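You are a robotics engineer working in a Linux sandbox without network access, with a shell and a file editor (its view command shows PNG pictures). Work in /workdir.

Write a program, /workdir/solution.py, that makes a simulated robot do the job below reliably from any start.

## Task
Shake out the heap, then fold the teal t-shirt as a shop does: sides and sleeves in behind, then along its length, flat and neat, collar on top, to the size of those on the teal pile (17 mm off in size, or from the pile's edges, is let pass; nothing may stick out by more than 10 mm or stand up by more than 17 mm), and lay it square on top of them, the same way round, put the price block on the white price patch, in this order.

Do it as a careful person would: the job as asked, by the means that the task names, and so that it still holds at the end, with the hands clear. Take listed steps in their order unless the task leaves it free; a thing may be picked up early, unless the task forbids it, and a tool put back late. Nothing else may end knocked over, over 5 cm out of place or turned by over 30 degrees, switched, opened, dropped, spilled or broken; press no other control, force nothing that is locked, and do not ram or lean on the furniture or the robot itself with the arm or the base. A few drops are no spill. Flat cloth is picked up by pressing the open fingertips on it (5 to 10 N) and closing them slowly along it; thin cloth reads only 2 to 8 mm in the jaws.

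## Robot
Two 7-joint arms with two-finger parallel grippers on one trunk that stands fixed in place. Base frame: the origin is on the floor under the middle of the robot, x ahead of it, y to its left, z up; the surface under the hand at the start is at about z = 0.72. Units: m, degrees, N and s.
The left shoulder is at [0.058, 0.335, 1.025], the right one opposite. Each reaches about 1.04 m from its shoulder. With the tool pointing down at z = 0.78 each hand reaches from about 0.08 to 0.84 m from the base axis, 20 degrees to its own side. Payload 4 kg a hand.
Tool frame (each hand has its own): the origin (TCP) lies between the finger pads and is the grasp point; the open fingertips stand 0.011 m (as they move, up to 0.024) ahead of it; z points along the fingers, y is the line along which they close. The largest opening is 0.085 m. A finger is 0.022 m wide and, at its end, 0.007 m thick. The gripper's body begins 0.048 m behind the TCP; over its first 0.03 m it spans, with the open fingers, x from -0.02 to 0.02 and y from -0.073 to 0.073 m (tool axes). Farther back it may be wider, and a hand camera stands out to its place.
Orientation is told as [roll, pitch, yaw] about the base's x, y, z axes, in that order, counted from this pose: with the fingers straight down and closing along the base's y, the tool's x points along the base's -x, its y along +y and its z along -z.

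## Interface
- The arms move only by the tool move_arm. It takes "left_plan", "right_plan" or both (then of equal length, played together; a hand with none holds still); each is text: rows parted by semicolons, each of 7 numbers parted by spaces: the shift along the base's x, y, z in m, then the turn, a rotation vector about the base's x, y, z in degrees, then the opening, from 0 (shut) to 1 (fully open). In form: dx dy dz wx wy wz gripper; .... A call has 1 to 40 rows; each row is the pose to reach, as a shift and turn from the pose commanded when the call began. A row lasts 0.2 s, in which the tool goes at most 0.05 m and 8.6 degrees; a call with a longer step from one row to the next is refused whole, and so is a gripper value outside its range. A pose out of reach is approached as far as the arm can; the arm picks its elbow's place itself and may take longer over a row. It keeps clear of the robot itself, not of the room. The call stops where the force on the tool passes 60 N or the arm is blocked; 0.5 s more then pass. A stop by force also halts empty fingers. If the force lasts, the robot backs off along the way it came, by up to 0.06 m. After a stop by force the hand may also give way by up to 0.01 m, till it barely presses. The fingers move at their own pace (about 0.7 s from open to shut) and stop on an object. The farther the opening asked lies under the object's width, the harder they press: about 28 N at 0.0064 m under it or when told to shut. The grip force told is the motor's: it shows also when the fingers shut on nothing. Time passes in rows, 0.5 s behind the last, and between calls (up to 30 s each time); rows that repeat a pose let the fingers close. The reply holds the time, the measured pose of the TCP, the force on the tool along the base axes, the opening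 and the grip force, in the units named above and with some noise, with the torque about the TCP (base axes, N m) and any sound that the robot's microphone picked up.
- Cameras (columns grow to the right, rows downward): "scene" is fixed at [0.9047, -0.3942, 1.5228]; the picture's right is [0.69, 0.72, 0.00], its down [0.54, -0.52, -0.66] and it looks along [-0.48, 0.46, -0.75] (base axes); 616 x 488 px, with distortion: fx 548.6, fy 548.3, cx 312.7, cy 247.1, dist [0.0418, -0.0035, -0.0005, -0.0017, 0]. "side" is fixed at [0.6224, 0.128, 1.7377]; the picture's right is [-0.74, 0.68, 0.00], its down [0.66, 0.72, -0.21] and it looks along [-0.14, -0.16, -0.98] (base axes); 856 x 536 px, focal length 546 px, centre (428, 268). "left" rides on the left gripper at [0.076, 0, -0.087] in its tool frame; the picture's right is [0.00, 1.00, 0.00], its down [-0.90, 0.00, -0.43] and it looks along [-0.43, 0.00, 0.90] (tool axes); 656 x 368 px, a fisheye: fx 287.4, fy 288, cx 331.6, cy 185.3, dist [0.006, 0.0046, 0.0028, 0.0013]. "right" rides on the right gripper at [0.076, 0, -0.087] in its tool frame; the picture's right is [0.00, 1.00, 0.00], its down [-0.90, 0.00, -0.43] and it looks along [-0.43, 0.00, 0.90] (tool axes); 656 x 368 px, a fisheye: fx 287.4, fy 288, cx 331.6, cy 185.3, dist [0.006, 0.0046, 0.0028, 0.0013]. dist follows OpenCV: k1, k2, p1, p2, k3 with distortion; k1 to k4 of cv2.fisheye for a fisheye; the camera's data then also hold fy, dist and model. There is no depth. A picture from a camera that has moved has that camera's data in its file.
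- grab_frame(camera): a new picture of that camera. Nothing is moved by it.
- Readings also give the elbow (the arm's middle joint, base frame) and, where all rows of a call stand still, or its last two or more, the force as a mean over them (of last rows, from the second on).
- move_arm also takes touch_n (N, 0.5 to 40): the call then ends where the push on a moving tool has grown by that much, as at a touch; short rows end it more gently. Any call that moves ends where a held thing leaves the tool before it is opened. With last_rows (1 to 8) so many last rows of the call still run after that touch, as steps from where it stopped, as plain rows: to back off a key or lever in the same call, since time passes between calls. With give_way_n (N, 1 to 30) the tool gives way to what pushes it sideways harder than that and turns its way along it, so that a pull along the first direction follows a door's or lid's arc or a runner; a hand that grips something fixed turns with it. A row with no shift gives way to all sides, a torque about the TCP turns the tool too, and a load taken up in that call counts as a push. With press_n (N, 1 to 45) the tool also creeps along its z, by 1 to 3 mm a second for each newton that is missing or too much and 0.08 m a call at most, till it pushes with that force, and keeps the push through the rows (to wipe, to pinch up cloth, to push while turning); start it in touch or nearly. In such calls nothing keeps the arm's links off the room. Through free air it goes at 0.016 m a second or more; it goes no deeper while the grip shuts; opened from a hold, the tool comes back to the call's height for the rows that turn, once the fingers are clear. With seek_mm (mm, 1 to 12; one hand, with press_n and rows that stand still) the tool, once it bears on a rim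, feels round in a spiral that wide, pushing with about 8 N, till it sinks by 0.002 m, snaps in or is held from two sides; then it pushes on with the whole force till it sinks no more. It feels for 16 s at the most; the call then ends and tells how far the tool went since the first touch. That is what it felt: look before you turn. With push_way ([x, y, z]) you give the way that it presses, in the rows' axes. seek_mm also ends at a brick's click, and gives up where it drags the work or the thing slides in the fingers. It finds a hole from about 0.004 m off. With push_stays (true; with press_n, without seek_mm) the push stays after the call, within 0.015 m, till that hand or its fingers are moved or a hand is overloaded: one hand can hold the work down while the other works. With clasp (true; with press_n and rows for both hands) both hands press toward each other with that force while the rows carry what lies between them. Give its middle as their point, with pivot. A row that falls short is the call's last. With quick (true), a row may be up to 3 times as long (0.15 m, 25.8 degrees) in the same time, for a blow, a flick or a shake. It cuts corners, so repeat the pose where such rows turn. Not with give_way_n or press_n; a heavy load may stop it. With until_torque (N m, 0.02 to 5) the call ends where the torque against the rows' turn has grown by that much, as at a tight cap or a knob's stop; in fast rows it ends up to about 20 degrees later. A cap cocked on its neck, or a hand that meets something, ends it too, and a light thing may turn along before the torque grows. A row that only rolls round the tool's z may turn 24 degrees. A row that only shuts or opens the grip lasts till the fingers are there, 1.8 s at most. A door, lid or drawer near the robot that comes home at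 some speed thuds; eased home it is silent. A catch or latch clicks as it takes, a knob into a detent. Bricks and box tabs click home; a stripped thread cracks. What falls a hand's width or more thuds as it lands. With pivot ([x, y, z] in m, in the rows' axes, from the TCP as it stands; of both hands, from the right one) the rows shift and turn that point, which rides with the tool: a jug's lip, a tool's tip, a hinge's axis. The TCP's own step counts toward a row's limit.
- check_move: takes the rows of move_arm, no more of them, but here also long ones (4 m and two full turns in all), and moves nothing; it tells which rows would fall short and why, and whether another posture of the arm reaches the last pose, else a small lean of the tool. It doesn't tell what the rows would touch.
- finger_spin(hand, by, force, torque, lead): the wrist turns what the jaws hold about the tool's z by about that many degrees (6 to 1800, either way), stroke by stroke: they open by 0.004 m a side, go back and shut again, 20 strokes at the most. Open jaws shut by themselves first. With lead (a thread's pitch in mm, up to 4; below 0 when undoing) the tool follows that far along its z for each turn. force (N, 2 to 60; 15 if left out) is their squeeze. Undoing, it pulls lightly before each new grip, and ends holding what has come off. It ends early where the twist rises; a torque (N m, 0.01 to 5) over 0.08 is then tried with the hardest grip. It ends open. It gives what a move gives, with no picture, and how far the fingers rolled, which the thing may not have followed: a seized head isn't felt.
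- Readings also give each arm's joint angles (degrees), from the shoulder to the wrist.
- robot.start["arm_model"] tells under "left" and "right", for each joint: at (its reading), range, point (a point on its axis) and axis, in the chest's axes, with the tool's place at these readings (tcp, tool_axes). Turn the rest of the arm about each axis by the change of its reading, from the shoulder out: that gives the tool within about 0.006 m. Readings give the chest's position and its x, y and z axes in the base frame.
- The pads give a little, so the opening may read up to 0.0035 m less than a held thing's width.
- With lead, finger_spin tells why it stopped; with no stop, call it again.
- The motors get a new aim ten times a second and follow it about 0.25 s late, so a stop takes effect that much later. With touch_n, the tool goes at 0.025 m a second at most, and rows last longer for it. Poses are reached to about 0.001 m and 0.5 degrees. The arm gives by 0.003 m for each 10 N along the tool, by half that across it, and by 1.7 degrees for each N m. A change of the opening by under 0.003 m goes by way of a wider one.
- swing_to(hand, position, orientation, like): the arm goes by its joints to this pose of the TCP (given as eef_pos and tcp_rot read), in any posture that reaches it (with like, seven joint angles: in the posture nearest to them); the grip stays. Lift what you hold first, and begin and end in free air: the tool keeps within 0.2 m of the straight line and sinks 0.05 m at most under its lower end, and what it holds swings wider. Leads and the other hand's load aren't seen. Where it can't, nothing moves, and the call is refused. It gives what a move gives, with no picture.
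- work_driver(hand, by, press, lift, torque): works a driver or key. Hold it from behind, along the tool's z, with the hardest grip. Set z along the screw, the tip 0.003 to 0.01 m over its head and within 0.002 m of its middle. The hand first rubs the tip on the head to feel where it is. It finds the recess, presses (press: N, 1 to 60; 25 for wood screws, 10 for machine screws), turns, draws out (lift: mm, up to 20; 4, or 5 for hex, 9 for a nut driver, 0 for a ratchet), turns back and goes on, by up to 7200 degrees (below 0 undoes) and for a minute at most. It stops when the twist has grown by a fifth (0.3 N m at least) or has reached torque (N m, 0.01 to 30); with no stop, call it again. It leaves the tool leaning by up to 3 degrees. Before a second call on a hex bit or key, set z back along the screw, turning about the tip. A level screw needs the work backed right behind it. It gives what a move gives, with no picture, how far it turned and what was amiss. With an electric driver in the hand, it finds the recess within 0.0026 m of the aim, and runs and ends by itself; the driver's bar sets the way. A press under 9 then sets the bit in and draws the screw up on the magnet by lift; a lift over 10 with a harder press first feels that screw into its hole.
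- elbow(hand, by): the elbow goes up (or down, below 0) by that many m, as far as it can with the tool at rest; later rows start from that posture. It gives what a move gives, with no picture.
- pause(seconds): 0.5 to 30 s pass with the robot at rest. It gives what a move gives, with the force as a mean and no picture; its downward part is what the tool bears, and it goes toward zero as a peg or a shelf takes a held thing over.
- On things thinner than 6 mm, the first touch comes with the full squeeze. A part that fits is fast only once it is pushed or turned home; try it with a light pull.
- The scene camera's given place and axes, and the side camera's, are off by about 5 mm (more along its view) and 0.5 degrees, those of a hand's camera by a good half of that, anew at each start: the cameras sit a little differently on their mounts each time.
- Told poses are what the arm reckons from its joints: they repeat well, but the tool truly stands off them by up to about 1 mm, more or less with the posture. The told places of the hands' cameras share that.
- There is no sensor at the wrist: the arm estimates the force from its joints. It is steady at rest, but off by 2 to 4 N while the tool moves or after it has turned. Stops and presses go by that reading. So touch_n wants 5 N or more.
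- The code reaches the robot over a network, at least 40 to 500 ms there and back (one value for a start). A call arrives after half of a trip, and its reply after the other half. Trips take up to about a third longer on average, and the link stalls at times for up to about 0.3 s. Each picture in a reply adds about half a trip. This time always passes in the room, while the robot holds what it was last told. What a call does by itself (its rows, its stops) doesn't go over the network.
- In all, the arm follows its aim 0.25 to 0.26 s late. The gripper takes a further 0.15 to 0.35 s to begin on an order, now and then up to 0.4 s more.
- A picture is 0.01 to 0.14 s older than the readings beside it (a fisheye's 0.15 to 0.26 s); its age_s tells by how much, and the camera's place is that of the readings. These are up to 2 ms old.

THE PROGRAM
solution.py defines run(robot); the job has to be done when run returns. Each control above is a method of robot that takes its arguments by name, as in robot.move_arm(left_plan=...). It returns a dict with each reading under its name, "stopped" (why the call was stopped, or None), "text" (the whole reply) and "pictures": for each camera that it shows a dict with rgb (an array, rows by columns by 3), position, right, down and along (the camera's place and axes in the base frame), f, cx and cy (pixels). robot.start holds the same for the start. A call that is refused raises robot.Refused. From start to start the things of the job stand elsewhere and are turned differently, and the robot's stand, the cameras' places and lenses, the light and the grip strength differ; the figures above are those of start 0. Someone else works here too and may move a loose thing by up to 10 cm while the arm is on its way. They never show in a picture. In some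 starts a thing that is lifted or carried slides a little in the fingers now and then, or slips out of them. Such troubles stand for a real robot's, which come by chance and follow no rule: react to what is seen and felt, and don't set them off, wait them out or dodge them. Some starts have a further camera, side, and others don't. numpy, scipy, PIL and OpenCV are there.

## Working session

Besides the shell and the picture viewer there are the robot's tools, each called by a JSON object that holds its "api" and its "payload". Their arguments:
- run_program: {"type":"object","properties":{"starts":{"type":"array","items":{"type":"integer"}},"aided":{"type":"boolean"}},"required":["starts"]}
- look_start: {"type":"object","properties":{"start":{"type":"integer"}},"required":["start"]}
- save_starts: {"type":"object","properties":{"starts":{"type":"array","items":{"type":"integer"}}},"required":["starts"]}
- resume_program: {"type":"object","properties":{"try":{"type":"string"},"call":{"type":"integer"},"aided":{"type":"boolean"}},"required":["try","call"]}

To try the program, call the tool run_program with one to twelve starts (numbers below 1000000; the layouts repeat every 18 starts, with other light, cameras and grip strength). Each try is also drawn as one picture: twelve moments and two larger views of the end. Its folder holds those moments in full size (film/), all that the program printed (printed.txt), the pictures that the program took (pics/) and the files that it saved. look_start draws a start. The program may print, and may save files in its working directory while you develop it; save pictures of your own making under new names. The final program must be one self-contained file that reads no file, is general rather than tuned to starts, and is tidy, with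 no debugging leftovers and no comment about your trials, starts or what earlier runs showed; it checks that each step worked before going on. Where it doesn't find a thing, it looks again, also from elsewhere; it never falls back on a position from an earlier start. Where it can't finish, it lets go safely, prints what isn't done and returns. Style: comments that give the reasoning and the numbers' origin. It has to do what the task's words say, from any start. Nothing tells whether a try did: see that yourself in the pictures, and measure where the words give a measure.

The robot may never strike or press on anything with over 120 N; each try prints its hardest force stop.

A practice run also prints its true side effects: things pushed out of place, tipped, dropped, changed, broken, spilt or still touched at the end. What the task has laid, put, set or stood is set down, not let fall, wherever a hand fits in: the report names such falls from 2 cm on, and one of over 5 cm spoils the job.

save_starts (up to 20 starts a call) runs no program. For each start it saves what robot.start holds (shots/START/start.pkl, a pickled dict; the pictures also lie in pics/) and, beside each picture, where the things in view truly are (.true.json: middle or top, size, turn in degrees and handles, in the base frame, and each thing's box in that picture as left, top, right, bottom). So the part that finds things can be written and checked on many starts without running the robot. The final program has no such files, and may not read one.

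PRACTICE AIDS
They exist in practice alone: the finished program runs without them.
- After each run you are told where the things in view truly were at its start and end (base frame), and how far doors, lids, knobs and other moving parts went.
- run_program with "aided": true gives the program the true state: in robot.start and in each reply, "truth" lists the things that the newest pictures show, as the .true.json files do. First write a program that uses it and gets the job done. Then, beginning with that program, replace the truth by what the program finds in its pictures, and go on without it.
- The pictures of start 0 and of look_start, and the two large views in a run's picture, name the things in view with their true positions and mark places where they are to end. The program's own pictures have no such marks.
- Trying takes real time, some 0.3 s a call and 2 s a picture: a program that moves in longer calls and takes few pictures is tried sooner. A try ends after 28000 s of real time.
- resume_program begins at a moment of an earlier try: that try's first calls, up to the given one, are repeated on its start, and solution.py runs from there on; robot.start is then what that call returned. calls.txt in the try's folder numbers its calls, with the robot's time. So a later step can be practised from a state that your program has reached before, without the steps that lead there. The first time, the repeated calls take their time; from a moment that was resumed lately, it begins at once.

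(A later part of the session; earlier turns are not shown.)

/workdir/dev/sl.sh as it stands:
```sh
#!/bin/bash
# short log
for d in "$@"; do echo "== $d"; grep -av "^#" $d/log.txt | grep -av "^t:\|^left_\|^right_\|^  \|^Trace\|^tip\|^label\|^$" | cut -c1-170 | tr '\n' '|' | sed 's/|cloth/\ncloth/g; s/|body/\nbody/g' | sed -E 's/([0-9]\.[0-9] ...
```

{"api": "run_program", "payload": {"starts": [18,19,21,22,23,24,28,29,30,32,33,34], "aided": true}}

```text
start 18: the program ran to its end; ended at 681 s after 299 calls; force stops 0; side effects: none; picture: runs/037_start18/film.png
truly, at the start (base frame, m): teal t-shirt middle [0.745, 0.146, 0.752], its own corners (two of the hem, then the upper outer ends) [[0.666, 0.141, 0.721], [0.738, 0.151, 0.721], [0.794, 0.048, 0.721], [0.69, 0.223, 0.721]], the middle of its top edge [0.829, 0.124, 0.725], 20% lying open; price block middle [0.563, 0.337, 0.735], turned -105.0 degrees; white price patch top [0.568, -0.25, 0.729], turned -90.0 degrees; market board middle [0.703, -0.251, 0.724], turned -90.0 degrees
truly, at the end (base frame, m): teal t-shirt middle [0.747, -0.251, 0.782], its own corners (two of the hem, then the upper outer ends) [[0.843, -0.207, 0.776], [0.846, -0.288, 0.776], [0.796, -0.193, 0.784], [0.799, -0.282, 0.783]], the middle of its top edge [0.853, -0.256, 0.772], 27% lying open; price block middle [0.567, -0.249, 0.744], turned -90.0 degrees; white price patch top [0.568, -0.25, 0.729], turned -90.0 degrees; folded teal t-shirt middle [0.751, -0.254, 0.76], turned -89.0 degrees; folded teal t-shirt middle [0.749, -0.251, 0.739], turned -92.0 degrees; market board middle [0.703, -0.251, 0.724], turned -90.0 degrees
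Setback: the right hand holds nothing

start 19: the program ran to its end; ended at 691 s after 259 calls; force stops 0; side effects: none; picture: runs/037_start19/film.png
truly, at the start (base frame, m): teal t-shirt middle [0.742, 0.123, 0.755], its own corners (two of the hem, then the upper outer ends) [[0.735, 0.08, 0.721], [0.715, 0.13, 0.722], [0.733, 0.239, 0.721], [0.8, 0.084, 0.721]], the middle of its top edge [0.743, 0.153, 0.777], 18% lying open; price block middle [0.568, 0.35, 0.735], turned -78.0 degrees; white price patch top [0.571, -0.207, 0.729], turned -96.0 degrees; market board middle [0.706, -0.221, 0.724], turned -96.0 degrees; folded teal t-shirt middle [0.753, -0.229, 0.76], turned -95.0 degrees; folded teal t-shirt middle [0.751, -0.231, 0.739], turned -98.0 degrees
truly, at the end (base frame, m): teal t-shirt middle [0.747, -0.223, 0.782], its own corners (two of the hem, then the upper outer ends) [[0.829, -0.18, 0.779], [0.83, -0.256, 0.776], [0.828, -0.169, 0.786], [0.792, -0.255, 0.783]], the middle of its top edge [0.856, -0.229, 0.772], 28% lying open; price block middle [0.571, -0.201, 0.744], turned -95.0 degrees; white price patch top [0.571, -0.207, 0.729], turned -96.0 degrees; folded teal t-shirt middle [0.753, -0.229, 0.76], turned -95.0 degrees; folded teal t-shirt middle [0.751, -0.231, 0.739], turned -98.0 degrees; market board middle [0.706, -0.221, 0.724], turned -96.0 degrees
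Setback: the left hand holds nothing
Not done well: the shirt reaches 10 mm past the pile

start 21: the program ran to its end; ended at 434 s after 185 calls; force stops 0; side effects: none; picture: runs/037_start21/film.png
truly, at the start (base frame, m): teal t-shirt middle [0.745, 0.146, 0.752], its own corners (two of the hem, then the upper outer ends) [[0.666, 0.141, 0.721], [0.738, 0.151, 0.721], [0.794, 0.048, 0.721], [0.69, 0.223, 0.721]], the middle of its top edge [0.829, 0.124, 0.725], 20% lying open; price block middle [0.546, 0.348, 0.735], turned -123.0 degrees; white price patch top [0.595, -0.251, 0.729], turned -90.0 degrees
truly, at the end (base frame, m): teal t-shirt middle [0.77, -0.248, 0.781], its own corners (two of the hem, then the upper outer ends) [[0.86, -0.214, 0.778], [0.846, -0.291, 0.779], [0.827, -0.208, 0.786], [0.837, -0.285, 0.779]], the middle of its top edge [0.878, -0.216, 0.774], 29% lying open; price block middle [0.595, -0.249, 0.744], turned -90.0 degrees; white price patch top [0.595, -0.251, 0.729], turned -90.0 degrees; folded teal t-shirt middle [0.778, -0.254, 0.76], turned -89.0 degrees; market board middle [0.73, -0.251, 0.724], turned -90.0 degrees; folded teal t-shirt middle [0.776, -0.25, 0.739], turned -91.0 degrees

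start 22: the program ran to its end; ended at 811 s after 492 calls; force stops 0; side effects: mk price tipped; mk board was pushed out of place; picture: runs/037_start22/film.png
truly, at the start (base frame, m): teal t-shirt middle [0.745, 0.146, 0.752], its own corners (two of the hem, then the upper outer ends) [[0.666, 0.141, 0.721], [0.738, 0.151, 0.721], [0.794, 0.048, 0.721], [0.69, 0.223, 0.721]], the middle of its top edge [0.829, 0.124, 0.725], 20% lying open; price block middle [0.578, 0.353, 0.735], turned -88.0 degrees; white price patch top [0.585, -0.243, 0.729], turned -84.0 degrees; market board middle [0.719, -0.229, 0.724], turned -84.0 degrees; folded teal t-shirt middle [0.767, -0.227, 0.76], turned -83.0 degrees; folded teal t-shirt middle [0.767, -0.219, 0.739], turned -85.0 degrees
truly, at the end (base frame, m): teal t-shirt middle [0.771, -0.272, 0.782], its own corners (two of the hem, then the upper outer ends) [[0.826, -0.207, 0.779], [0.866, -0.28, 0.775], [0.789, -0.21, 0.788], [0.84, -0.247, 0.776]], the middle of its top edge [0.887, -0.25, 0.772], 29% lying open; price block middle [0.581, -0.219, 0.754], turned -73.0 degrees; white price patch top [0.602, -0.331, 0.729], turned -70.0 degrees; folded teal t-shirt middle [0.774, -0.27, 0.76], turned -68.0 degrees; folded teal t-shirt middle [0.772, -0.267, 0.739], turned -71.0 degrees; market board middle [0.728, -0.284, 0.724], turned -70.0 degrees
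Setback: the price block is not to be seen
Setback: the price block is not to be seen
Setback: the price block is not to be seen
Not done: the price block is not on its patch (3 tries have failed)

start 23: the program ran to its end; ended at 374 s after 155 calls; force stops 0; side effects: none; picture: runs/037_start23/film.png
truly, at the start (base frame, m): teal t-shirt middle [0.742, 0.123, 0.755], its own corners (two of the hem, then the upper outer ends) [[0.735, 0.08, 0.721], [0.715, 0.13, 0.722], [0.733, 0.239, 0.721], [0.8, 0.084, 0.721]], the middle of its top edge [0.743, 0.153, 0.777], 18% lying open; price block middle [0.546, 0.362, 0.735], turned -73.0 degrees; white price patch top [0.568, -0.249, 0.729], turned -89.0 degrees; market board middle [0.703, -0.247, 0.724], turned -89.0 degrees; folded teal t-shirt middle [0.751, -0.249, 0.76], turned -88.0 degrees; folded teal t-shirt middle [0.75, -0.245, 0.739], turned -90.0 degrees
truly, at the end (base frame, m): teal t-shirt middle [0.741, -0.244, 0.782], its own corners (two of the hem, then the upper outer ends) [[0.823, -0.206, 0.781], [0.833, -0.298, 0.778], [0.77, -0.195, 0.788], [0.788, -0.274, 0.778]], the middle of its top edge [0.856, -0.247, 0.772], 28% lying open; price block middle [0.569, -0.247, 0.744], turned -89.0 degrees; white price patch top [0.568, -0.249, 0.729], turned -89.0 degrees; folded teal t-shirt middle [0.751, -0.249, 0.76], turned -88.0 degrees; folded teal t-shirt middle [0.75, -0.245, 0.739], turned -90.0 degrees; market board middle [0.703, -0.247, 0.724], turned -89.0 degrees

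start 24: the program ran to its end; ended at 356 s after 158 calls; force stops 0; side effects: none; picture: runs/037_start24/film.png
truly, at the start (base frame, m): teal t-shirt middle [0.742, 0.15, 0.755], its own corners (two of the hem, then the upper outer ends) [[0.749, 0.193, 0.721], [0.769, 0.143, 0.722], [0.752, 0.034, 0.721], [0.684, 0.189, 0.721]], the middle of its top edge [0.741, 0.12, 0.777], 18% lying open; price block middle [0.571, 0.395, 0.735], turned -76.0 degrees; white price patch top [0.586, -0.215, 0.729], turned -97.0 degrees; market board middle [0.72, -0.231, 0.724], turned -97.0 degrees; folded teal t-shirt middle [0.767, -0.239, 0.76], turned -95.0 degrees
truly, at the end (base frame, m): teal t-shirt middle [0.758, -0.233, 0.783], its own corners (two of the hem, then the upper outer ends) [[0.835, -0.198, 0.775], [0.827, -0.276, 0.775], [0.815, -0.198, 0.796], [0.816, -0.267, 0.781]], the middle of its top edge [0.869, -0.225, 0.772], 28% lying open; price block middle [0.585, -0.217, 0.744], turned -96.0 degrees; white price patch top [0.586, -0.215, 0.729], turned -97.0 degrees; folded teal t-shirt middle [0.767, -0.239, 0.76], turned -95.0 degrees; market board middle [0.72, -0.23, 0.724], turned -97.0 degrees; folded teal t-shirt middle [0.765, -0.241, 0.739], turned -98.0 degrees

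start 28: the program ran to its end; ended at 371 s after 157 calls; force stops 0; side effects: none; picture: runs/037_start28/film.png
truly, at the start (base frame, m): teal t-shirt middle [0.742, 0.123, 0.755], its own corners (two of the hem, then the upper outer ends) [[0.735, 0.08, 0.721], [0.715, 0.13, 0.722], [0.733, 0.239, 0.721], [0.8, 0.084, 0.721]], the middle of its top edge [0.743, 0.153, 0.777], 18% lying open; price block middle [0.579, 0.379, 0.735], turned -62.0 degrees; white price patch top [0.598, -0.244, 0.729], turned -85.0 degrees
truly, at the end (base frame, m): teal t-shirt middle [0.767, -0.234, 0.783], its own corners (two of the hem, then the upper outer ends) [[0.861, -0.202, 0.781], [0.874, -0.263, 0.772], [0.794, -0.172, 0.79], [0.809, -0.275, 0.78]], the middle of its top edge [0.873, -0.22, 0.772], 27% lying open; price block middle [0.598, -0.244, 0.744], turned -86.0 degrees; white price patch top [0.598, -0.244, 0.729], turned -85.0 degrees; folded teal t-shirt middle [0.78, -0.231, 0.76], turned -84.0 degrees; market board middle [0.732, -0.232, 0.724], turned -85.0 degrees; folded teal t-shirt middle [0.78, -0.224, 0.739], turned -86.0 degrees

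start 29: the program ran to its end; ended at 383 s after 152 calls; force stops 0; side effects: none; picture: runs/037_start29/film.png
truly, at the start (base frame, m): teal t-shirt middle [0.742, 0.15, 0.755], its own corners (two of the hem, then the upper outer ends) [[0.749, 0.193, 0.721], [0.769, 0.143, 0.722], [0.752, 0.034, 0.721], [0.684, 0.189, 0.721]], the middle of its top edge [0.741, 0.12, 0.777], 18% lying open; price block middle [0.58, 0.37, 0.735], turned -100.0 degrees; white price patch top [0.59, -0.242, 0.729], turned -88.0 degrees
truly, at the end (base frame, m): teal t-shirt middle [0.771, -0.238, 0.781], its own corners (two of the hem, then the upper outer ends) [[0.854, -0.207, 0.78], [0.868, -0.274, 0.777], [0.821, -0.183, 0.787], [0.836, -0.252, 0.782]], the middle of its top edge [0.882, -0.244, 0.772], 28% lying open; price block middle [0.591, -0.235, 0.744], turned -89.0 degrees; white price patch top [0.59, -0.242, 0.729], turned -88.0 degrees; folded teal t-shirt middle [0.773, -0.239, 0.76], turned -87.0 degrees; market board middle [0.725, -0.238, 0.724], turned -88.0 degrees; folded teal t-shirt middle [0.773, -0.235, 0.739], turned -90.0 degrees

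start 30: the program ran to its end; ended at 480 s after 207 calls; force stops 0; side effects: none; picture: runs/037_start30/film.png
truly, at the start (base frame, m): teal t-shirt middle [0.742, 0.123, 0.755], its own corners (two of the hem, then the upper outer ends) [[0.735, 0.08, 0.721], [0.715, 0.13, 0.722], [0.733, 0.239, 0.721], [0.8, 0.084, 0.721]], the middle of its top edge [0.743, 0.153, 0.777], 18% lying open; price block middle [0.568, 0.395, 0.735], turned -64.0 degrees; white price patch top [0.57, -0.237, 0.729], turned -90.0 degrees; market board middle [0.705, -0.235, 0.724], turned -90.0 degrees; folded teal t-shirt middle [0.753, -0.238, 0.76], turned -88.0 degrees; folded teal t-shirt middle [0.752, -0.234, 0.739], turned -91.0 degrees
truly, at the end (base frame, m): teal t-shirt middle [0.743, -0.235, 0.782], its own corners (two of the hem, then the upper outer ends) [[0.817, -0.209, 0.774], [0.822, -0.29, 0.772], [0.799, -0.178, 0.787], [0.801, -0.255, 0.778]], the middle of its top edge [0.86, -0.254, 0.772], 29% lying open; price block middle [0.571, -0.238, 0.744], turned -90.0 degrees; white price patch top [0.57, -0.237, 0.729], turned -90.0 degrees; folded teal t-shirt middle [0.753, -0.238, 0.76], turned -88.0 degrees; folded teal t-shirt middle [0.752, -0.234, 0.739], turned -91.0 degrees; market board middle [0.705, -0.235, 0.724], turned -90.0 degrees
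Setback: a move was stopped in row 9 (left hand): the held thing left the tool; the commanded pose is now the measured one

start 32: the program ran to its end; ended at 404 s after 154 calls; force stops 0; side effects: none; picture: runs/037_start32/film.png
truly, at the start (base frame, m): teal t-shirt middle [0.742, 0.123, 0.755], its own corners (two of the hem, then the upper outer ends) [[0.735, 0.08, 0.721], [0.715, 0.13, 0.722], [0.733, 0.239, 0.721], [0.8, 0.084, 0.721]], the middle of its top edge [0.743, 0.153, 0.777], 18% lying open; price block middle [0.532, 0.344, 0.735], turned -81.0 degrees; white price patch top [0.599, -0.257, 0.729], turned -89.0 degrees; market board middle [0.734, -0.256, 0.724], turned -89.0 degrees; folded teal t-shirt middle [0.781, -0.258, 0.76], turned -88.0 degrees; folded teal t-shirt middle [0.78, -0.254, 0.739], turned -91.0 degrees
truly, at the end (base frame, m): teal t-shirt middle [0.778, -0.258, 0.782], its own corners (two of the hem, then the upper outer ends) [[0.87, -0.229, 0.782], [0.876, -0.302, 0.778], [0.816, -0.203, 0.785], [0.843, -0.287, 0.783]], the middle of its top edge [0.882, -0.255, 0.772], 27% lying open; price block middle [0.601, -0.258, 0.744], turned -89.0 degrees; white price patch top [0.599, -0.257, 0.729], turned -89.0 degrees; folded teal t-shirt middle [0.781, -0.258, 0.76], turned -88.0 degrees; market board middle [0.734, -0.256, 0.724], turned -89.0 degrees; folded teal t-shirt middle [0.78, -0.254, 0.739], turned -91.0 degrees

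start 33: the program ran to its end; ended at 283 s after 155 calls; force stops 0; side effects: none; picture: runs/037_start33/film.png
truly, at the start (base frame, m): teal t-shirt middle [0.745, 0.146, 0.752], its own corners (two of the hem, then the upper outer ends) [[0.666, 0.142, 0.721], [0.738, 0.151, 0.721], [0.794, 0.048, 0.721], [0.69, 0.223, 0.721]], the middle of its top edge [0.829, 0.124, 0.725], 20% lying open; price block middle [0.536, 0.353, 0.735], turned -104.0 degrees; white price patch top [0.589, -0.234, 0.729], turned -92.0 degrees; market board middle [0.724, -0.238, 0.724], turned -92.0 degrees; folded teal t-shirt middle [0.772, -0.243, 0.76], turned -91.0 degrees; folded teal t-shirt middle [0.77, -0.241, 0.739], turned -93.0 degrees
truly, at the end (base frame, m): teal t-shirt middle [0.723, 0.135, 0.728], its own corners (two of the hem, then the upper outer ends) [[0.841, -0.096, 0.727], [0.979, 0.186, 0.727], [0.741, 0.37, 0.726], [0.527, -0.025, 0.722]], the middle of its top edge [0.672, 0.155, 0.722], 78% lying open; price block middle [0.536, 0.353, 0.735], turned -104.0 degrees; white price patch top [0.589, -0.234, 0.729], turned -92.0 degrees; bottle of white paint middle [0.837, -0.48, 1.179], turned -99.0 degrees; folded teal t-shirt middle [0.772, -0.243, 0.76], turned -91.0 degrees; market board middle [0.724, -0.238, 0.724], turned -92.0 degrees; folded teal t-shirt middle [0.77, -0.241, 0.739], turned -93.0 degrees
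Setback: the shirt is shorter than it should be
Setback: the shirt is shorter than it should be
Setback: the shirt is shorter than it should be
Setback: the shirt is shorter than it should be
Setback: the shirt is shorter than it should be
Setback: the shirt is shorter than it should be
Setback: the shirt is shorter than it should be
Setback: the shirt is shorter than it should be
Setback: the shirt is shorter than it should be
Setback: the shirt is shorter than it should be
Setback: the shirt is shorter than it should be
Setback: the shirt is shorter than it should be
Setback: the shirt is shorter than it should be
Setback: the shirt is shorter than it should be
Setback: the shirt is shorter than it should be
Setback: the shirt is shorter than it should be
Setback: the shirt is shorter than it should be
Setback: the shirt is shorter than it should be
Setback: the shirt is shorter than it should be
Setback: the shirt is shorter than it should be
Not done: the shirt is not folded onto the pile, and the price block is not on its patch (20 tries have failed)

start 34: the program ran to its end; ended at 382 s after 152 calls; force stops 0; side effects: none; picture: runs/037_start34/film.png
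truly, at the start (base frame, m): teal t-shirt middle [0.742, 0.123, 0.755], its own corners (two of the hem, then the upper outer ends) [[0.735, 0.08, 0.721], [0.715, 0.13, 0.722], [0.733, 0.239, 0.721], [0.8, 0.084, 0.721]], the middle of its top edge [0.743, 0.153, 0.777], 18% lying open; price block middle [0.558, 0.383, 0.735], turned -85.0 degrees; white price patch top [0.589, -0.218, 0.729], turned -93.0 degrees
truly, at the end (base frame, m): teal t-shirt middle [0.767, -0.229, 0.782], its own corners (two of the hem, then the upper outer ends) [[0.855, -0.197, 0.78], [0.855, -0.282, 0.775], [0.814, -0.178, 0.787], [0.837, -0.256, 0.777]], the middle of its top edge [0.877, -0.241, 0.772], 27% lying open; price block middle [0.589, -0.217, 0.744], turned -93.0 degrees; white price patch top [0.589, -0.218, 0.729], turned -93.0 degrees; bottle of white paint middle [0.837, -0.48, 1.179], turned -99.0 degrees; folded teal t-shirt middle [0.771, -0.232, 0.76], turned -92.0 degrees; market board middle [0.724, -0.226, 0.724], turned -93.0 degrees; folded teal t-shirt middle [0.77, -0.231, 0.739], turned -95.0 degrees
```

```bash
cd /workdir; dev/sl.sh runs/037_* | cut -c1-700; grep -a "place_block\|^label\|PRINT" runs/037_start22/log.txt | sed 's/ (\[\[.*//; s/ @.*//; s/persist.//g' | head -70 | cut -c1-260
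```

```text
== runs/037_start18
pile [ 0.753 -0.253] 0.7 [0.23  0.185]|top 0.768
cloth 29137 0.02|fit [ 0.613 -0.143] 59 0.52 False|corner [0.799 0.036] 0.3 0.35|span 0.458
cloth 110730 0.77|fit [0.889 0.335] -115 0.39 False|corner [0.994 0.194] 0.27 0.35|span 0.493
cloth 83966 0.0|fit [0.642 0.371] -78 0.99 False|corner [ 0.52  -0.027] 0.24 0.3|span 0.439
cloth 120641 0.0|fit [0.549 0.119] 1 0.42 False|corner [0.999 0.165] 0.29 0.35|span 0.492
cloth 83530 0.06|fit [0.623 0.371] -73 0.92 True
cloth 101713 0.83|fit [ 0.793 -0.157] 100 0.55 False|corner [ 0.911 -0.027] 0.29 0.35|span 0.412|PRINT Setback: the right hand holds nothing
cloth 31120 0.8|fit [ 0.776 -0.198] 107 0.46 False|corner [0.881 0.14 ] 0.25 0.35|span 0.428
cloth 92401 0.34|fit [0.518 0.116] 7 0.45 False|corner [ 0.869 -0.066] 0.27 0.35|span 0.474
cloth 84203 0.86|fit [0.624 0.36 ] -78 0.93 True
cloth 124834 0.88|open? [0.541 0.079] 4.4 0.432 [0.317 0.314 0.309] [ 0.168 -0.15 ]
body 0.88 [0.541 0.079] 4.4 0.432 0.269 [[158, -158], [157, -157], [153, -154], [177, -148], [151, -118]]|tuck [3.7, 3.7]
body 0.9 [0.549 0.05 ] 13.2 0.447 0.274 [[130, -118], [119, -124], [105, -133], [94, -147], [88, -128]]|first [0.089 0.081]|tuck [3.7, 1.9]|again [3.7, 3.7]|pile [ 0.753 -0.253] 0.7 [0.231 0.185]
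body 1.02 [0.546 0.075] 7.2 0.442 0.277 [[89, -98], [88, -86], [88, -80], [90, -78], [99, -78]]|fold [0.727 0.101] 9.6 0.044|cross [5.9, 4.4]|packet [[4.0, 8.0], [0.0, -2.0]] [33. 34. 39. 46. 48.] 1.0 [(0.07, 1)] [[0.022, -0.026]]|packet [[3.0, 7.0], [-3.0, -1.0]] [30. 32. 35. 41. 41.] 0.99 [] []|
== runs/037_start19
pile [ 0.752 -0.223] -5.1 [0.228 0.184]|top 0.769
cloth 27571 0.0|fit [ 0.534 -0.123] 55 0.52 False|corner [0.758 0.247] 0.3 0.35|PRINT Setback: the left hand holds nothing
cloth 29138 0.0|fit [ 0.507 -0.078] 47 0.59 False|corner [0.698 0.244] 0.3 0.35|span 0.442
cloth 105176 0.0|fit [0.52  0.093] 10 0.8 False|corner [ 0.52  -0.036] 0.22 0.37|span 0.458
cloth 56828 0.0|fit [0.443 0.079] 12 0.38 False|corner [0.853 0.132] 0.3 0.35|span 0.495
cloth 81818 0.0|fit [0.646 0.361] -79 0.9 False|corner [ 0.543 -0.021] 0.24 0.3|span 0.471
cloth 82876 0.85|fit [0.493 0.099] 22 0.77 True
cloth 117556 0.8|open? [0.526 0.143] -6.1 0.425 [0.313 0.312 0.3  ] [ 0.12  -0.176]|fit [0.526 0.125] -3 0.73 False|corner [0.89  0.277] 0.29 0.35|span 0.484
cloth 92895 0.82|fit [0.51  0.086] 23 0.86 True
cloth 135469 0.92|open? [0.522 0.102] 1.2 0.445 [0.294 0.293 0.291] [ 0.201 -0.194]
body 0.92 [0.522 0.102] 1.2 0.445 0.271 [[148, -147], [146, -147], [144, -148], [212, -202], [161, -159]]|tuck [4.9, 3.5]
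body 0.98 [0.526 0.077] 7.4 0.447 0.274 [[125, -117], [117, -123], [107, -130], [94, -227], [88, -155]]|first [0.094 0.098]|tuck [3.5, 2.9]|pile [ 0.752 -0.223] -5.3 [0.229 0.185]
body 0.97 [0.516 0.116] -0.3 0.444 0.279 [[85, -91], [85, -86], [90, -82], [90, -76], [96, -73]]|fold [0.7   0.119] 2.3 0.046|cross [6.4, 6.4]|packet [[-0.0, 17.0], [3.0, -2.0]] [26. 27. 32. 35. 37.] 1.01 [(0.02, 1), (0.07, 1)] []|packet [[2.0, 14.0], [1.0, -3.0]] [24. 25. 29. 34. 35.] 0.99 [(0.02, 1), (0.07, 1)] []|packet [[2.0, 11.0], [2.0, -3.0]] [25. 26. 30. 34. 35.] 1.0 [(0.02, 1), (0.07, 1)] []|packet [[2.0, 10.0], [2.0, -2.0]] [25. 25. 30. 34. 34.] 1.0 [(0.02, 1), (0.07, 1)] []|packet [[2.0, 10.0], [1.0, -3.0]] [25. 25. 30. 34. 35.] 1.0 [(0.02, 1), (0.07, 1)] []|PRINT Not done well: the shirt reaches 10 mm past the pile|
== runs/037_start21
pile [ 0.776 -0.252] 1.2 [0.226 0.183]|top 0.769
cloth 29056 0.02|fit [ 0.615 -0.153] 60 0.55 False|corner [0.795 0.029] 0.3 0.35|span 0.462
cloth 110043 0.79|fit [0.88  0.338] -113 0.42 False|corner [0.986 0.2  ] 0.27 0.35|span 0.493
cloth 86007 0.0|fit [0.631 0.362] -74 1.0 False|corner [ 0.52  -0.037] 0.2 0.3|span 0.492
cloth 98943 0.83|fit [0.516 0.081] 19 0.85 True
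cloth 123896 0.83|open? [0.53  0.141] -6.1 0.435 [0.301 0.297 0.295] [ 0.164 -0.182]
body 0.83 [0.53  0.141] -6.1 0.435 0.277 [[149, -152], [149, -148], [147, -146], [163, -189], [124, -148]]|tuck [5.9, 2.6]
body 0.82 [0.534 0.11 ] 2.4 0.456 0.277 [[125, -116], [118, -121], [102, -128], [90, -210], [79, -138]]|first [0.074 0.074]|tuck [3.6, 2.6]|pile [ 0.776 -0.251] 1.0 [0.226 0.183]
body 0.95 [0.535 0.141] -2.8 0.436 0.279 [[88, -94], [88, -87], [85, -87], [82, -88], [81, -97]]|fold [0.722 0.131] -4.9 0.045|cross [6.3, 5.9]|packet [[0.0, 21.0], [2.0, 4.0]] [17. 19. 24. 39. 42.] 0.93 [(-0.03, 1), (0.02, 1), (0.07, 1)] [[-0.08, 0.068], [-0.041, 0.065]]|packet [[2.0, 16.0], [2.0, 4.0]] [16. 18. 22. 31. 36.] 0.94 [(-0.03, 1), (0.02, 1), (0.07, 1)] [[-0.083, 0.068], [-0.047, 0.062]]|packet [[2.0, 10.0], [2.0, 4.0]] [17. 19. 23. 30. 36.] 0.95 [(-0.03, 1), (0.02, 1), (0.07, 1)] [[-0.08, 0.068]]|packet [[2.0, 7.0], [1.0, 4.0]] [16. 17. 22. 29. 30.] 0.96 [] []|
== runs/037_start22
pile [ 0.763 -0.227] 7.6 [0.226 0.184]|top 0.767
cloth 29543 0.02|fit [ 0.616 -0.142] 59 0.54 False|corner [0.799 0.037] 0.3 0.35|span 0.456
cloth 103253 0.49|fit [0.889 0.34 ] -118 0.42 False|corner [0.622 0.164] 0.25 0.35|span 0.306
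cloth 49809 0.0|fit [ 0.468 -0.083] 34 0.73 False|corner [ 0.829 -0.026] 0.31 0.35|span 0.490
cloth 96777 0.24|fit [0.618 0.357] -65 1.0 True
cloth 125313 0.88|open? [0.536 0.09 ] 2.5 0.433 [0.318 0.316 0.314] [ 0.156 -0.151]
body 0.88 [0.536 0.09 ] 2.5 0.433 0.272 [[159, -159], [158, -158], [156, -156], [157, -151], [142, -119]]|tuck [3.9, 3.9]
body 0.91 [0.543 0.061] 10.6 0.455 0.276 [[129, -119], [122, -126], [111, -135], [102, -145], [100, -118]]|first [0.097 0.084]|tuck [3.9, 3.6]|pile [ 0.763 -0.227] 7.6 [0.228 0.184]
body 0.94 [0.532 0.099] 2.6 0.44 0.277 [[84, -95], [92, -88], [95, -78], [102, -71], [119, -68]]|fold [0.716 0.115] 8.7 0.047|cross [4.8, 5.9]|packet [[3.0, 15.0], [0.0, 6.0]] [19. 20. 29. 38. 39.] 1.03 [(0.02, 1), (0.07, 1)] [[0.027, -0.047], [-0.006, -0.065], [-0.03, 0.061]]|packet [[5.0, 6.0], [-1.0, 11.0]] [18. 19. 27. 33. 35.] 1.01 [(-0.03, -1), (0.02, -1), (0.07, -1)] []|packet [[5.0, 6.0], [-2.0, 1.0]] [19. 21. 29. 36. 37.] 0.94 [] [[-0.024, -0.056], [0.036, -0.041]]|packet [[5.0, 6.0], [-2.0, 4.0]] [18. 20. 27. 32. 33.] 0.96 [] []|PRINT Setback: the price block is not to be seen|PRINT Setback: the price block is not to be seen|PRINT Setback: the price block is not to be seen|PRINT No
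== runs/037_start23
pile [ 0.748 -0.246] 1.8 [0.226 0.183]|top 0.770
cloth 26374 0.0|fit [ 0.493 -0.088] 45 0.54 False|corner [0.75  0.242] 0.3 0.35|span 0.471
cloth 87430 0.0|fit [0.479 0.105] 13 1.0 False|corner [ 0.82  -0.064] 0.31 0.37|span 0.485
cloth 97195 0.44|fit [0.52  0.084] 17 0.97 True
cloth 125807 0.89|open? [0.534 0.103] -0.6 0.436 [0.312 0.312 0.311] [ 0.163 -0.151]
body 0.89 [0.534 0.103] -0.6 0.436 0.264 [[157, -155], [155, -157], [155, -157], [162, -151], [133, -127]]|tuck [3.2, 3.2]
body 0.96 [0.533 0.072] 5.8 0.453 0.27 [[124, -114], [117, -123], [107, -134], [94, -142], [92, -129]]|first [0.091 0.091]|tuck [3.2, 1.9]|again [3.2, 3.8]|pile [ 0.748 -0.246] 2.3 [0.226 0.183]
body 0.98 [0.524 0.111] -1.2 0.435 0.278 [[87, -93], [88, -86], [89, -82], [84, -80], [95, -77]]|fold [0.714 0.109] 0.8 0.046|cross [5.1, 6.4]|packet [[3.0, 7.0], [2.0, 3.0]] [21. 22. 27. 37. 37.] 0.96 [(0.02, 1), (0.07, 1)] [[-0.011, 0.067], [0.025, 0.052]]|packet [[3.0, 8.0], [1.0, 3.0]] [18. 19. 22. 30. 31.] 0.95 [(0.02, 1), (0.07, 1)] [[-0.008, 0.055]]|packet [[4.0, 5.0], [0.0, 3.0]] [18. 20. 22. 29. 30.] 0.95 [] []|
== runs/037_start24
pile [ 0.764 -0.24 ] -6.1 [0.228 0.184]|top 0.767
cloth 23634 0.0|fit [0.505 0.354] -42 0.44 False|corner [0.739 0.034] 0.27 0.35|span 0.455
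cloth 83289 0.0|fit [0.508 0.045] 28 0.93 False|corner [ 0.88  -0.032] 0.31 0.37|span 0.481
cloth 94925 0.5|fit [0.51  0.076] 19 0.93 True
cloth 121285 0.93|open? [0.518 0.13 ] -5.2 0.432 [0.308 0.304 0.297] [ 0.153 -0.168]
body 0.93 [0.518 0.13 ] -5.2 0.432 0.284 [[153, -155], [152, -151], [147, -146], [151, -177], [143, -138]]|tuck [3.6, 3.6]
body 0.97 [0.514 0.1  ] 1.1 0.424 0.289 [[128, -112], [115, -115], [104, -118], [88, -189], [83, -134]]|first [0.092 0.103]|tuck [3.6, 2.9]|pile [ 0.764 -0.24 ] -5.7 [0.23  0.184]
body 0.97 [0.524 0.128] -6.5 0.438 0.286 [[89, -95], [87, -86], [86, -83], [83, -78], [79, -87]]|fold [0.707 0.11 ] -8.1 0.044|cross [6.0, 4.8]|packet [[-1.0, -0.0], [6.0, -4.0]] [29. 30. 43. 50. 51.] 1.11 [] [[0.011, 0.04]]|packet [[3.0, 3.0], [2.0, -3.0]] [28. 31. 37. 44. 45.] 1.02 [] [[-0.001, 0.034]]|packet [[3.0, 4.0], [1.0, -4.0]] [27. 31. 37. 44. 45.] 1.02 [] [[-0.028, 0.019], [0.023, 0.037]]|packet [[3.0, 5.0], [1.0, -4.0]] [27. 30. 36. 42. 43.] 1.02 [] []|
== runs/037_start28
pile [ 0.78 -0.23] 5.8 [0.23  0.185]|top 0.769
cloth 26105 0.0|fit [ 0.505 -0.111] 50 0.54 False|corner [0.749 0.239] 0.29 0.35|span 0.461
cloth 80782 0.0|fit [0.458 0.087] 15 1.0 False|corner [ 0.807 -0.072] 0.3 0.37|span 0.478
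cloth 99091 0.51|fit [0.515 0.068] 18 1.0 True
cloth 127277 0.93|open? [0.531 0.101] 0.0 0.436 [0.317 0.317 0.315] [ 0.161 -0.152]
body 0.93 [0.531 0.101] 0.0 0.436 0.265 [[159, -158], [158, -159], [154, -160], [160, -151], [146, -133]]|tuck [3.0, 3.0]
body 0.97 [0.536 0.066] 8.2 0.459 0.268 [[126, -115], [117, -124], [105, -133], [92, -144], [89, -131]]|first [0.09  0.082]|tuck [4.2, 4.2]|pile [ 0.78 -0.23] 5.7 [0.229 0.184]
body 1.0 [0.539 0.1  ] 1.4 0.442 0.266 [[89, -95], [90, -87], [91, -84], [89, -83], [89, -81]]|fold [0.725 0.108] 1.6 0.048|cross [6.1, 6.1]|packet [[-9.0, -0.0], [0.0, 1.0]] [30. 31. 39. 45. 45.] 1.03 [] []|packet [[-8.0, -2.0], [0.0, 4.0]] [26. 29. 34. 39. 39.] 1.04 [] []|
== runs/037_start29
pile [ 0.774 -0.232] 3.0 [0.223 0.182]|top 0.768
cloth 25227 0.0|fit [ 0.728 -0.178] 80 0.46 False|corner [0.744 0.032] 0.28 0.35|span 0.459
cloth 75430 0.0|fit [0.469 0.079] 18 0.75 False|corner [ 0.822 -0.065] 0.3 0.37|span 0.481
cloth 100865 0.5|fit [0.503 0.082] 15 0.96 True
cloth 133066 0.98|open? [0.523 0.081] 2.6 0.438 [0.31  0.309 0.308] [ 0.204 -0.151]
body 0.98 [0.523 0.081] 2.6 0.438 0.272 [[156, -154], [154, -155], [151, -156], [209, -150], [181, -133]]|tuck [4.0, 3.2]
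body 1.03 [0.524 0.056] 8.5 0.456 0.278 [[127, -117], [120, -123], [111, -131], [98, -144], [93, -131]]|first [0.083 0.085]|tuck [3.6, 4.0]|pile [ 0.774 -0.232] 3.4 [0.224 0.182]
body 0.91 [0.516 0.096] 0.1 0.426 0.28 [[84, -94], [88, -87], [93, -79], [93, -68], [97, -68]]|fold [0.708 0.106] 2.3 0.046|cross [5.2, 5.9]|packet [[1.0, 12.0], [-2.0, 3.0]] [16. 17. 22. 28. 31.] 0.95 [(0.02, 1), (0.07, 1)] [[-0.022, 0.065]]|packet [[2.0, 10.0], [-4.0, 6.0]] [16. 17. 20. 24. 25.] 0.94 [(0.02, 1), (0.07, 1)] []|packet [[2.0, 6.0], [-4.0, 6.0]] [16. 16. 20. 23. 24.] 0.95 [] []|
== runs/037_start30
pile [ 0.754 -0.239] 1.5 [0.228 0.184]|top 0.769
cloth 26210 0.0|fit [ 0.499 -0.09 ] 45 0.52 False|corner [0.753 0.243] 0.3 0.35|span 0.479
cloth 81731 0.0|fit [0.473 0.112] 12 1.0 False|corner [ 0.815 -0.063] 0.31 0.37|span 0.483
cloth 55398 0.0|fit [0.378 0.284] -25 0.42 False|corner [0.681 0.335] 0.33 0.35|span 0.405
cloth 100045 0.15|fit [0.544 0.164] -11 0.51 False|corner [0.979 0.211] 0.27 0.35|span 0.503
cloth 93202 0.23|fit [0.626 0.35 ] -66 1.0 True
cloth 123405 0.9|open? [0.538 0.071] 4.5 0.434 [0.317 0.314 0.312] [ 0.152 -0.148]
body 0.9 [0.538 0.071] 4.5 0.434 0.274 [[159, -158], [157, -157], [156, -155], [152, -146], [136, -117]]|tuck [3.2, 2.8]
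body 0.94 [0.545 0.035] 12.2 0.45 0.277 [[128, -116], [120, -123], [109, -133], [96, -138], [97, -123]]|first [0.097 0.084]|tuck [3.2, 2.3]|again [3.2, 3.7]|pile [ 0.754 -0.239] 1.1 [0.228 0.184]
body 0.97 [0.542 0.064] 5.3 0.44 0.276 [[85, -97], [90, -86], [94, -81], [97, -74], [112, -69]]|fold [0.726 0.088] 10.0 0.047|cross [4.8, 3.7]
body 0.86 [0.531 0.06 ] 6.5 0.422 0.276 [[88, -96], [91, -88], [93, -76], [94, -78], [111, -70]]|fold [0.714 0.086] 10.5 0.046|cross [6.4, 7.1]|packet [[1.0, 8.0], [5.0, 5.0]] [23. 26. 31. 37. 66.] 1.0 [(0.02, 1), (0.07, 1)] [[0.063, -0.008], [0.039, -0.05]]|packet [[3.0, 6.0], [3.0, 6.0]] [20. 23. 27. 32. 34.] 0.98 [] []|PRINT Setback: a move was stopped in row 9 (left hand): the held thing left the tool; the commanded pose is now the measured one|
== runs/037_start32
pile [ 0.781 -0.259] 2.4 [0.222 0.182]|top 0.769
cloth 26435 0.0|fit [0.858 0.437] -116 0.46 False|corner [0.751 0.239] 0.3 0.35|span 0.471
cloth 71629 0.0|fit [0.463 0.081] 19 0.93 False|corner [ 0.823 -0.052] 0.3 0.37|span 0.496
cloth 87553 0.03|fit [0.492 0.107] 12 1.0 True
cloth 130211 0.87|open? [0.53  0.103] -0.3 0.437 [0.317 0.315 0.313] [ 0.167 -0.178]
body 0.87 [0.53  0.103] -0.3 0.437 0.271 [[158, -159], [158, -157], [158, -155], [164, -176], [141, -143]]|tuck [4.8, 2.9]
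body 0.85 [0.536 0.06 ] 10.2 0.459 0.274 [[127, -115], [117, -122], [105, -132], [95, -160], [90, -135]]|first [0.089 0.069]|tuck [2.9, 4.3]|pile [ 0.781 -0.259] 2.4 [0.223 0.182]
body 0.92 [0.526 0.096] 4.3 0.431 0.277 [[89, -92], [86, -85], [85, -84], [85, -81], [84, -87]]|fold [0.716 0.111] 4.0 0.045|cross [5.6, 4.3]|packet [[-1.0, -0.0], [-3.0, 8.0]] [14. 16. 22. 26. 27.] 0.94 [(0.02, -1), (0.07, -1)] []|packet [[-0.0, 3.0], [-5.0, 2.0]] [15. 16. 18. 22. 24.] 0.92 [] []|
== runs/037_start33
pile [ 0.769 -0.244] 0.0 [0.222 0.181]|top 0.768
cloth 30086 0.02|fit [ 0.616 -0.146] 60 0.56 False|corner [0.798 0.032] 0.3 0.35|span 0.467
cloth 115074 0.89|PRINT Setback: the shirt is shorter than it should be
cloth 115228 0.89|PRINT Setback: the shirt is shorter than it should be
cloth 115183 0.89|PRINT Setback: the shirt is shorter than it should be
cloth 115204 0.89|PRINT Setback: the shirt is shorter than it should be
cloth 115102 0.89|PRINT Setback: the shirt is shorter than it should be
cloth 115222 0.89|PRINT Setback: the shirt is shorter than it should be
cloth 115176 0.89|PRINT Setback: the shirt is shorter than it should be
cloth 115072 0.89|PRINT Setback: the shirt is shorter than it should be
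cloth 115086 0.89|PRINT Setback: the shirt is shorter than it should be
cloth 115088 0.89|PRINT Setback: the shirt is shorter than it should be
cloth 115125 0.89|PRINT Setback: the shirt is shorter than it should be
cloth 115206 0.89|PRINT Setback: the shirt is shorter than it should be
cloth 115126 0.89|PRINT Setback: the shirt is shorter than it should be
cloth 115137 0.89|PRINT Setback: the shirt is shorter than it should be
cloth 115200 0.89|PRINT Setback: the shirt is shorter than it should be
cloth 115231 0.89|PRINT Setback: the shirt is shorter than it should be
cloth 115033 0.89|PRINT Setback: the shirt is shorter than it should be
cloth 115219 0.89|PRINT Setback: the shirt is shorter than it should be
cloth 115133 0.89|PRINT Setback: the shirt is shorter than it should be
cloth 115140 0.89|PRINT Setback: the shirt is shorter than it should be|PRINT Not done: the shirt is not folded onto the pile, and the price block is not on its patch (20 tries have failed)|
== runs/037_start34
pile [ 0.772 -0.23 ] -1.7 [0.225 0.182]|top 0.769
cloth 25674 0.0|fit [0.855 0.442] -117 0.45 False|corner [0.749 0.241] 0.29 0.35|span 0.472
cloth 70648 0.0|fit [0.457 0.08 ] 20 0.72 False|corner [ 0.819 -0.046] 0.3 0.35|span 0.478
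cloth 104447 0.9|fit [0.503 0.086] 15 0.99 True
cloth 124537 0.9|open? [0.528 0.096] 0.9 0.432 [0.313 0.312 0.308] [ 0.153 -0.154]
body 0.9 [0.528 0.096] 0.9 0.432 0.272 [[157, -156], [156, -156], [154, -153], [154, -152], [138, -126]]|tuck [4.7, 2.9]
body 0.95 [0.528 0.066] 7.4 0.453 0.278 [[131, -115], [119, -123], [110, -134], [100, -142], [92, -125]]|first [0.087 0.087]|tuck [2.9, 3.2]|pile [ 0.772 -0.23 ] -1.7 [0.225 0.182]
body 0.95 [0.527 0.108] -0.6 0.431 0.282 [[85, -97], [87, -87], [89, -83], [89, -77], [94, -77]]|fold [0.717 0.109] 1.4 0.047|cross [5.0, 5.8]|packet [[0.0, 13.0], [-3.0, 1.0]] [17. 22. 29. 37. 38.] 1.01 [(0.02, 1), (0.07, 1)] [[0.031, 0.056]]|packet [[1.0, 10.0], [-2.0, 2.0]] [20. 21. 25. 29. 31.] 1.0 [(0.02, 1), (0.07, 1)] []|packet [[1.0, 6.0], [-2.0, 2.0]] [17. 19. 24. 30. 30.] 1.0 [] []|
#151 move_ place_block/find_block/search real 2454 t 369.5  | l [0.577, 0.249, 1.114] w85.1 g0 F[-2, 1, 0] | r [0.606, -0.209, 1.095] w85.1 g0 F[0, 0, -1]
#152 pause place_block/find_block/search real 2454 t 370.6  | l [0.577, 0.25, 1.114] w85.1 g0 F[-2, 1, 1] | r [0.606, -0.209, 1.095] w85.1 g0 F[0, 0, 0]
#153 look left place_block/find_block/search
label block_in [0.58  0.359] -87
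#154 move_ place_block/find_block/search real 2458 t 372.9  | l [0.526, 0.34, 0.934] w85.1 g0 F[-1, 2, 1] | r [0.605, -0.209, 1.094] w85.1 g0 F[0, 0, -1]
#155 pause place_block/find_block/search real 2459 t 373.9  | l [0.527, 0.34, 0.934] w85.1 g0 F[-1, 2, 1] | r [0.605, -0.209, 1.094] w85.1 g0 F[0, 0, 0]
#156 look left place_block/find_block/search
label block_in [0.58  0.358] -90
#157 move_ place_block/move_block real 2464 t 377.8  | l [0.58, 0.358, 0.775] w85.1 g0 F[0, 1, 0] | r [0.605, -0.209, 1.094] w85.1 g0 F[0, 0, 0]
#158 move_ place_block/move_block real 2465 t 379.3  | l [0.58, 0.358, 0.75] w85.1 g0 F[1, -1, 1] | r [0.605, -0.209, 1.094] w85.1 g0 F[0, 0, 0]
#159 move_ place_block/move_block real 2466 t 380.8  | l [0.58, 0.358, 0.75] w30.0 g20 F[1, -1, 1] | r [0.605, -0.209, 1.094] w85.1 g0 F[0, 0, 0]
#160 move_ place_block/move_block real 2470 t 383.8  | l [0.58, 0.029, 0.76] w30.0 g20 F[1, 0, 1] | r [0.605, -0.209, 1.094] w85.1 g0 F[0, 0, 0]
#161 move_ place_block/move_block real 2471 t 385.0 STOP stopped in row 3 (left hand): the force on the tool changed by as much as was asked; the commanded pose now lies on the row's line, as far along as the tool got | l [0.58, 0.03, 0.76] w30.0 g20 F[-1, 0, 
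#162 move_ place_block/move_block real 2474 t 387.9  | l [0.58, 0.03, 0.878] w85.1 g0 F[-1, 1, 1] | r [0.605, -0.209, 1.094] w85.1 g0 F[0, 0, 0]
#163 move_ place_block/find_block/search real 2477 t 391.7  | l [0.566, 0.334, 1.055] w85.1 g0 F[-3, 1, 0] | r [0.527, 0.03, 0.934] w85.1 g0 F[0, -1, -1]
#164 pause place_block/find_block/search real 2478 t 392.8  | l [0.566, 0.334, 1.055] w85.1 g0 F[-2, 1, 0] | r [0.527, 0.03, 0.934] w85.1 g0 F[0, -1, -1]
#165 look right place_block/find_block/search
label block_in [0.579 0.024] -90
#166 move_ place_block/search real 2483 t 395.9  | l [0.565, 0.336, 1.055] w85.1 g0 F[-2, 0, 1] | r [0.551, -0.229, 0.994] w85.1 g0 F[-1, 0, 0]
#167 pause place_block/search real 2484 t 397.0  | l [0.565, 0.336, 1.055] w85.1 g0 F[-2, 0, 1] | r [0.551, -0.229, 0.994] w85.1 g0 F[-1, 0, 0]
#168 look right place_block/search
label patch_in [ 0.583 -0.244] -84
#169 move_ place_block/move_block real 2488 t 400.5  | l [0.565, 0.335, 1.055] w85.1 g0 F[-3, 1, 1] | r [0.579, 0.024, 0.776] w85.1 g0 F[1, 1, -1]
#170 move_ place_block/move_block real 2489 t 402.1  | l [0.565, 0.336, 1.055] w85.1 g0 F[-3, 1, 0] | r [0.579, 0.024, 0.749] w85.1 g0 F[0, -1, 1]
#171 move_ place_block/move_block real 2492 t 404.7  | l [0.565, 0.335, 1.055] w85.1 g0 F[-2, 1, 0] | r [0.58, 0.024, 0.751] w50.1 g20 F[-1, -2, 4]
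#172 move_ place_block/move_block real 2503 t 407.5 STOP stopped in row 10 (right hand): the held thing left the tool; the commanded pose is now the measured one | l [0.565, 0.336, 1.055] w85.1 g0 F[-1, 0, 1] | r [0.572, -0.202, 0.79] w28.0 g8 F[-10, 9, 15]
#173 move_ place_block/move_block real 2505 t 408.4 STOP stopped in row 1 (right hand): the force on the tool changed by as much as was asked; the commanded pose now lies on the row's line, as far along as the tool got | l [0.565, 0.336, 1.055] w85.1 g0 F[-2, 
#174 move_ place_block/move_block real 2511 t 411.8  | l [0.565, 0.335, 1.055] w85.1 g0 F[-1, 0, 1] | r [0.573, -0.203, 0.913] w84.8 g0 F[0, 0, 0]
#175 move_ place_block/find_block/search real 2512 t 413.0  | l [0.565, 0.335, 1.055] w85.1 g0 F[-2, 0, 1] | r [0.53, -0.243, 0.934] w84.8 g0 F[-1, 1, 1]
#176 pause place_block/find_block/search real 2513 t 414.1  | l [0.565, 0.335, 1.055] w85.1 g0 F[-2, 1, 2] | r [0.53, -0.243, 0.934] w84.8 g0 F[-1, 0, 1]
#177 look right place_block/find_block/search
#178 move_ place_block/find_block/search real 2516 t 416.1  | l [0.577, 0.25, 1.114] w85.1 g0 F[-1, 0, 1] | r [0.605, -0.21, 1.095] w84.8 g0 F[0, 0, 1]
#179 pause place_block/find_block/search real 2517 t 417.2  | l [0.577, 0.25, 1.114] w85.1 g0 F[-2, 1, 1] | r [0.605, -0.21, 1.094] w84.8 g0 F[0, 1, 1]
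#180 look left place_block/find_block/search
#181 move_ place_block/find_block/search real 2521 t 419.1  | l [0.566, 0.335, 1.055] w85.1 g0 F[-3, 1, 1] | r [0.576, -0.151, 1.114] w84.8 g0 F[1, 0, 0]
#182 pause place_block/find_block/search real 2522 t 420.2  | l [0.566, 0.335, 1.054] w85.1 g0 F[-2, 1, 1] | r [0.576, -0.15, 1.114] w84.8 g0 F[1, 0, 0]
#183 look right place_block/find_block/search
#184 move_ place_block/find_block/search real 2526 t 422.7  | l [0.486, 0.33, 1.014] w85.1 g0 F[-1, 1, 1] | r [0.606, -0.208, 1.095] w84.8 g0 F[0, 0, 0]
#185 pause place_block/find_block/search real 2527 t 423.8  | l [0.486, 0.33, 1.014] w85.1 g0 F[-1, 1, 0] | r [0.606, -0.208, 1.095] w84.8 g0 F[0, 0, 0]
#186 look left place_block/find_block/search
#187 move_ place_block/find_block/search real 2532 t 427.1  | l [0.566, 0.335, 1.054] w85.1 g0 F[-2, 2, 1] | r [0.507, -0.001, 1.015] w84.8 g0 F[0, 1, 0]
#188 pause place_block/find_block/search real 2533 t 428.2  | l [0.566, 0.335, 1.054] w85.1 g0 F[-2, 2, 1] | r [0.507, -0.001, 1.014] w84.8 g0 F[0, 1, 1]
#189 look right place_block/find_block/search
#190 move_ place_block/find_block/search real 2538 t 431.1  | l [0.565, 0.335, 1.055] w85.1 g0 F[-1, 0, 1] | r [0.526, -0.218, 0.963] w84.8 g0 F[0, -1, 0]
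#191 pause place_block/find_block/search real 2540 t 432.2  | l [0.565, 0.335, 1.055] w85.1 g0 F[-1, 1, 1] | r [0.526, -0.218, 0.963] w84.8 g0 F[0, -1, 0]
#192 look right place_block/find_block/search
#193 move_ place_block/find_block/search real 2544 t 435.2  | l [0.686, 0.2, 1.063] w85.1 g0 F[-2, 1, 1] | r [0.606, -0.21, 1.094] w84.8 g0 F[0, 1, 2]
#194 pause place_block/find_block/search real 2545 t 436.3  | l [0.686, 0.2, 1.064] w85.1 g0 F[-2, 1, 1] | r [0.606, -0.21, 1.094] w84.8 g0 F[0, 1, 2]
#195 look left place_block/find_block/search
#196 move_ place_block/find_block/search real 2550 t 438.9  | l [0.578, 0.25, 1.114] w85.1 g0 F[-1, 1, 2] | r [0.605, -0.209, 1.095] w84.8 g0 F[-1, 0, 1]
#197 pause place_block/find_block/search real 2551 t 439.9  | l [0.578, 0.25, 1.114] w85.1 g0 F[-1, 1, 2] | r [0.605, -0.209, 1.094] w84.8 g0 F[-1, 1, 1]
#198 look left place_block/find_block/search
#199 move_ place_block/find_block/search real 2555 t 442.0  | l [0.565, 0.335, 1.056] w85.1 g0 F[-1, 1, 1] | r [0.577, -0.15, 1.114] w84.8 g0 F[0, -1, 0]
#200 pause place_block/find_block/search real 2556 t 443.1  | l [0.565, 0.335, 1.055] w85.1 g0 F[-2, 0, 1] | r [0.577, -0.15, 1.115] w84.8 g0 F[0, -1, 0]
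#201 look right place_block/find_block/search
#202 move_ place_block/find_block/search real 2560 t 445.7  | l [0.487, 0.331, 1.013] w85.1 g0 F[-2, 0, 0] | r [0.605, -0.209, 1.094] w84.8 g0 F[0, 0, -2]
#203 pause place_block/find_block/search real 2561 t 446.8  | l [0.487, 0.33, 1.014] w85.1 g0 F[-2, 0, 0] | r [0.605, -0.209, 1.094] w84.8 g0 F[0, 0, -2]
#204 look left place_block/find_block/search
#205 move_ place_block/find_block/search real 2566 t 449.7  | l [0.565, 0.336, 1.054] w85.1 g0 F[-1, 2, 1] | r [0.507, 0.001, 1.013] w84.8 g0 F[0, 0, 1]
#206 pause place_block/find_block/search real 2566 t 450.8  | l [0.565, 0.336, 1.054] w85.1 g0 F[0, 2, 1] | r [0.507, 0.001, 1.014] w84.8 g0 F[0, 0, 1]
#207 look right place_block/find_block/search
#208 move_ place_block/find_block/search real 2570 t 453.1  | l [0.565, 0.335, 1.055] w85.1 g0 F[-2, 1, 1] | r [0.526, -0.221, 0.964] w84.8 g0 F[0, 0, 1]
#209 pause place_block/find_block/search real 2572 t 454.1  | l [0.566, 0.335, 1.055] w85.1 g0 F[-1, 1, 1] | r [0.526, -0.22, 0.964] w84.8 g0 F[0, 0, 0]
#210 look right place_block/find_block/search
#211 move_ place_block/find_block/search real 2577 t 457.1  | l [0.686, 0.201, 1.064] w85.1 g0 F[-1, 1, 1] | r [0.606, -0.209, 1.094] w84.8 g0 F[0, 0, 0]
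#212 pause place_block/find_block/search real 2578 t 458.2  | l [0.686, 0.201, 1.064] w85.1 g0 F[-1, 0, 0] | r [0.606, -0.209, 1.094] w84.8 g0 F[0, 0, 0]
#213 look left place_block/find_block/search
#214 move_ place_block/find_block/search real 2582 t 460.8  | l [0.577, 0.249, 1.113] w85.1 g0 F[-1, 1, 1] | r [0.605, -0.209, 1.094] w84.8 g0 F[0, 0, -1]
#215 pause place_block/find_block/search real 2583 t 461.8  | l [0.577, 0.249, 1.113] w85.1 g0 F[-2, 1, 1] | r [0.605, -0.209, 1.094] w84.8 g0 F[0, 0, -1]
#216 look left place_block/find_block/search
```

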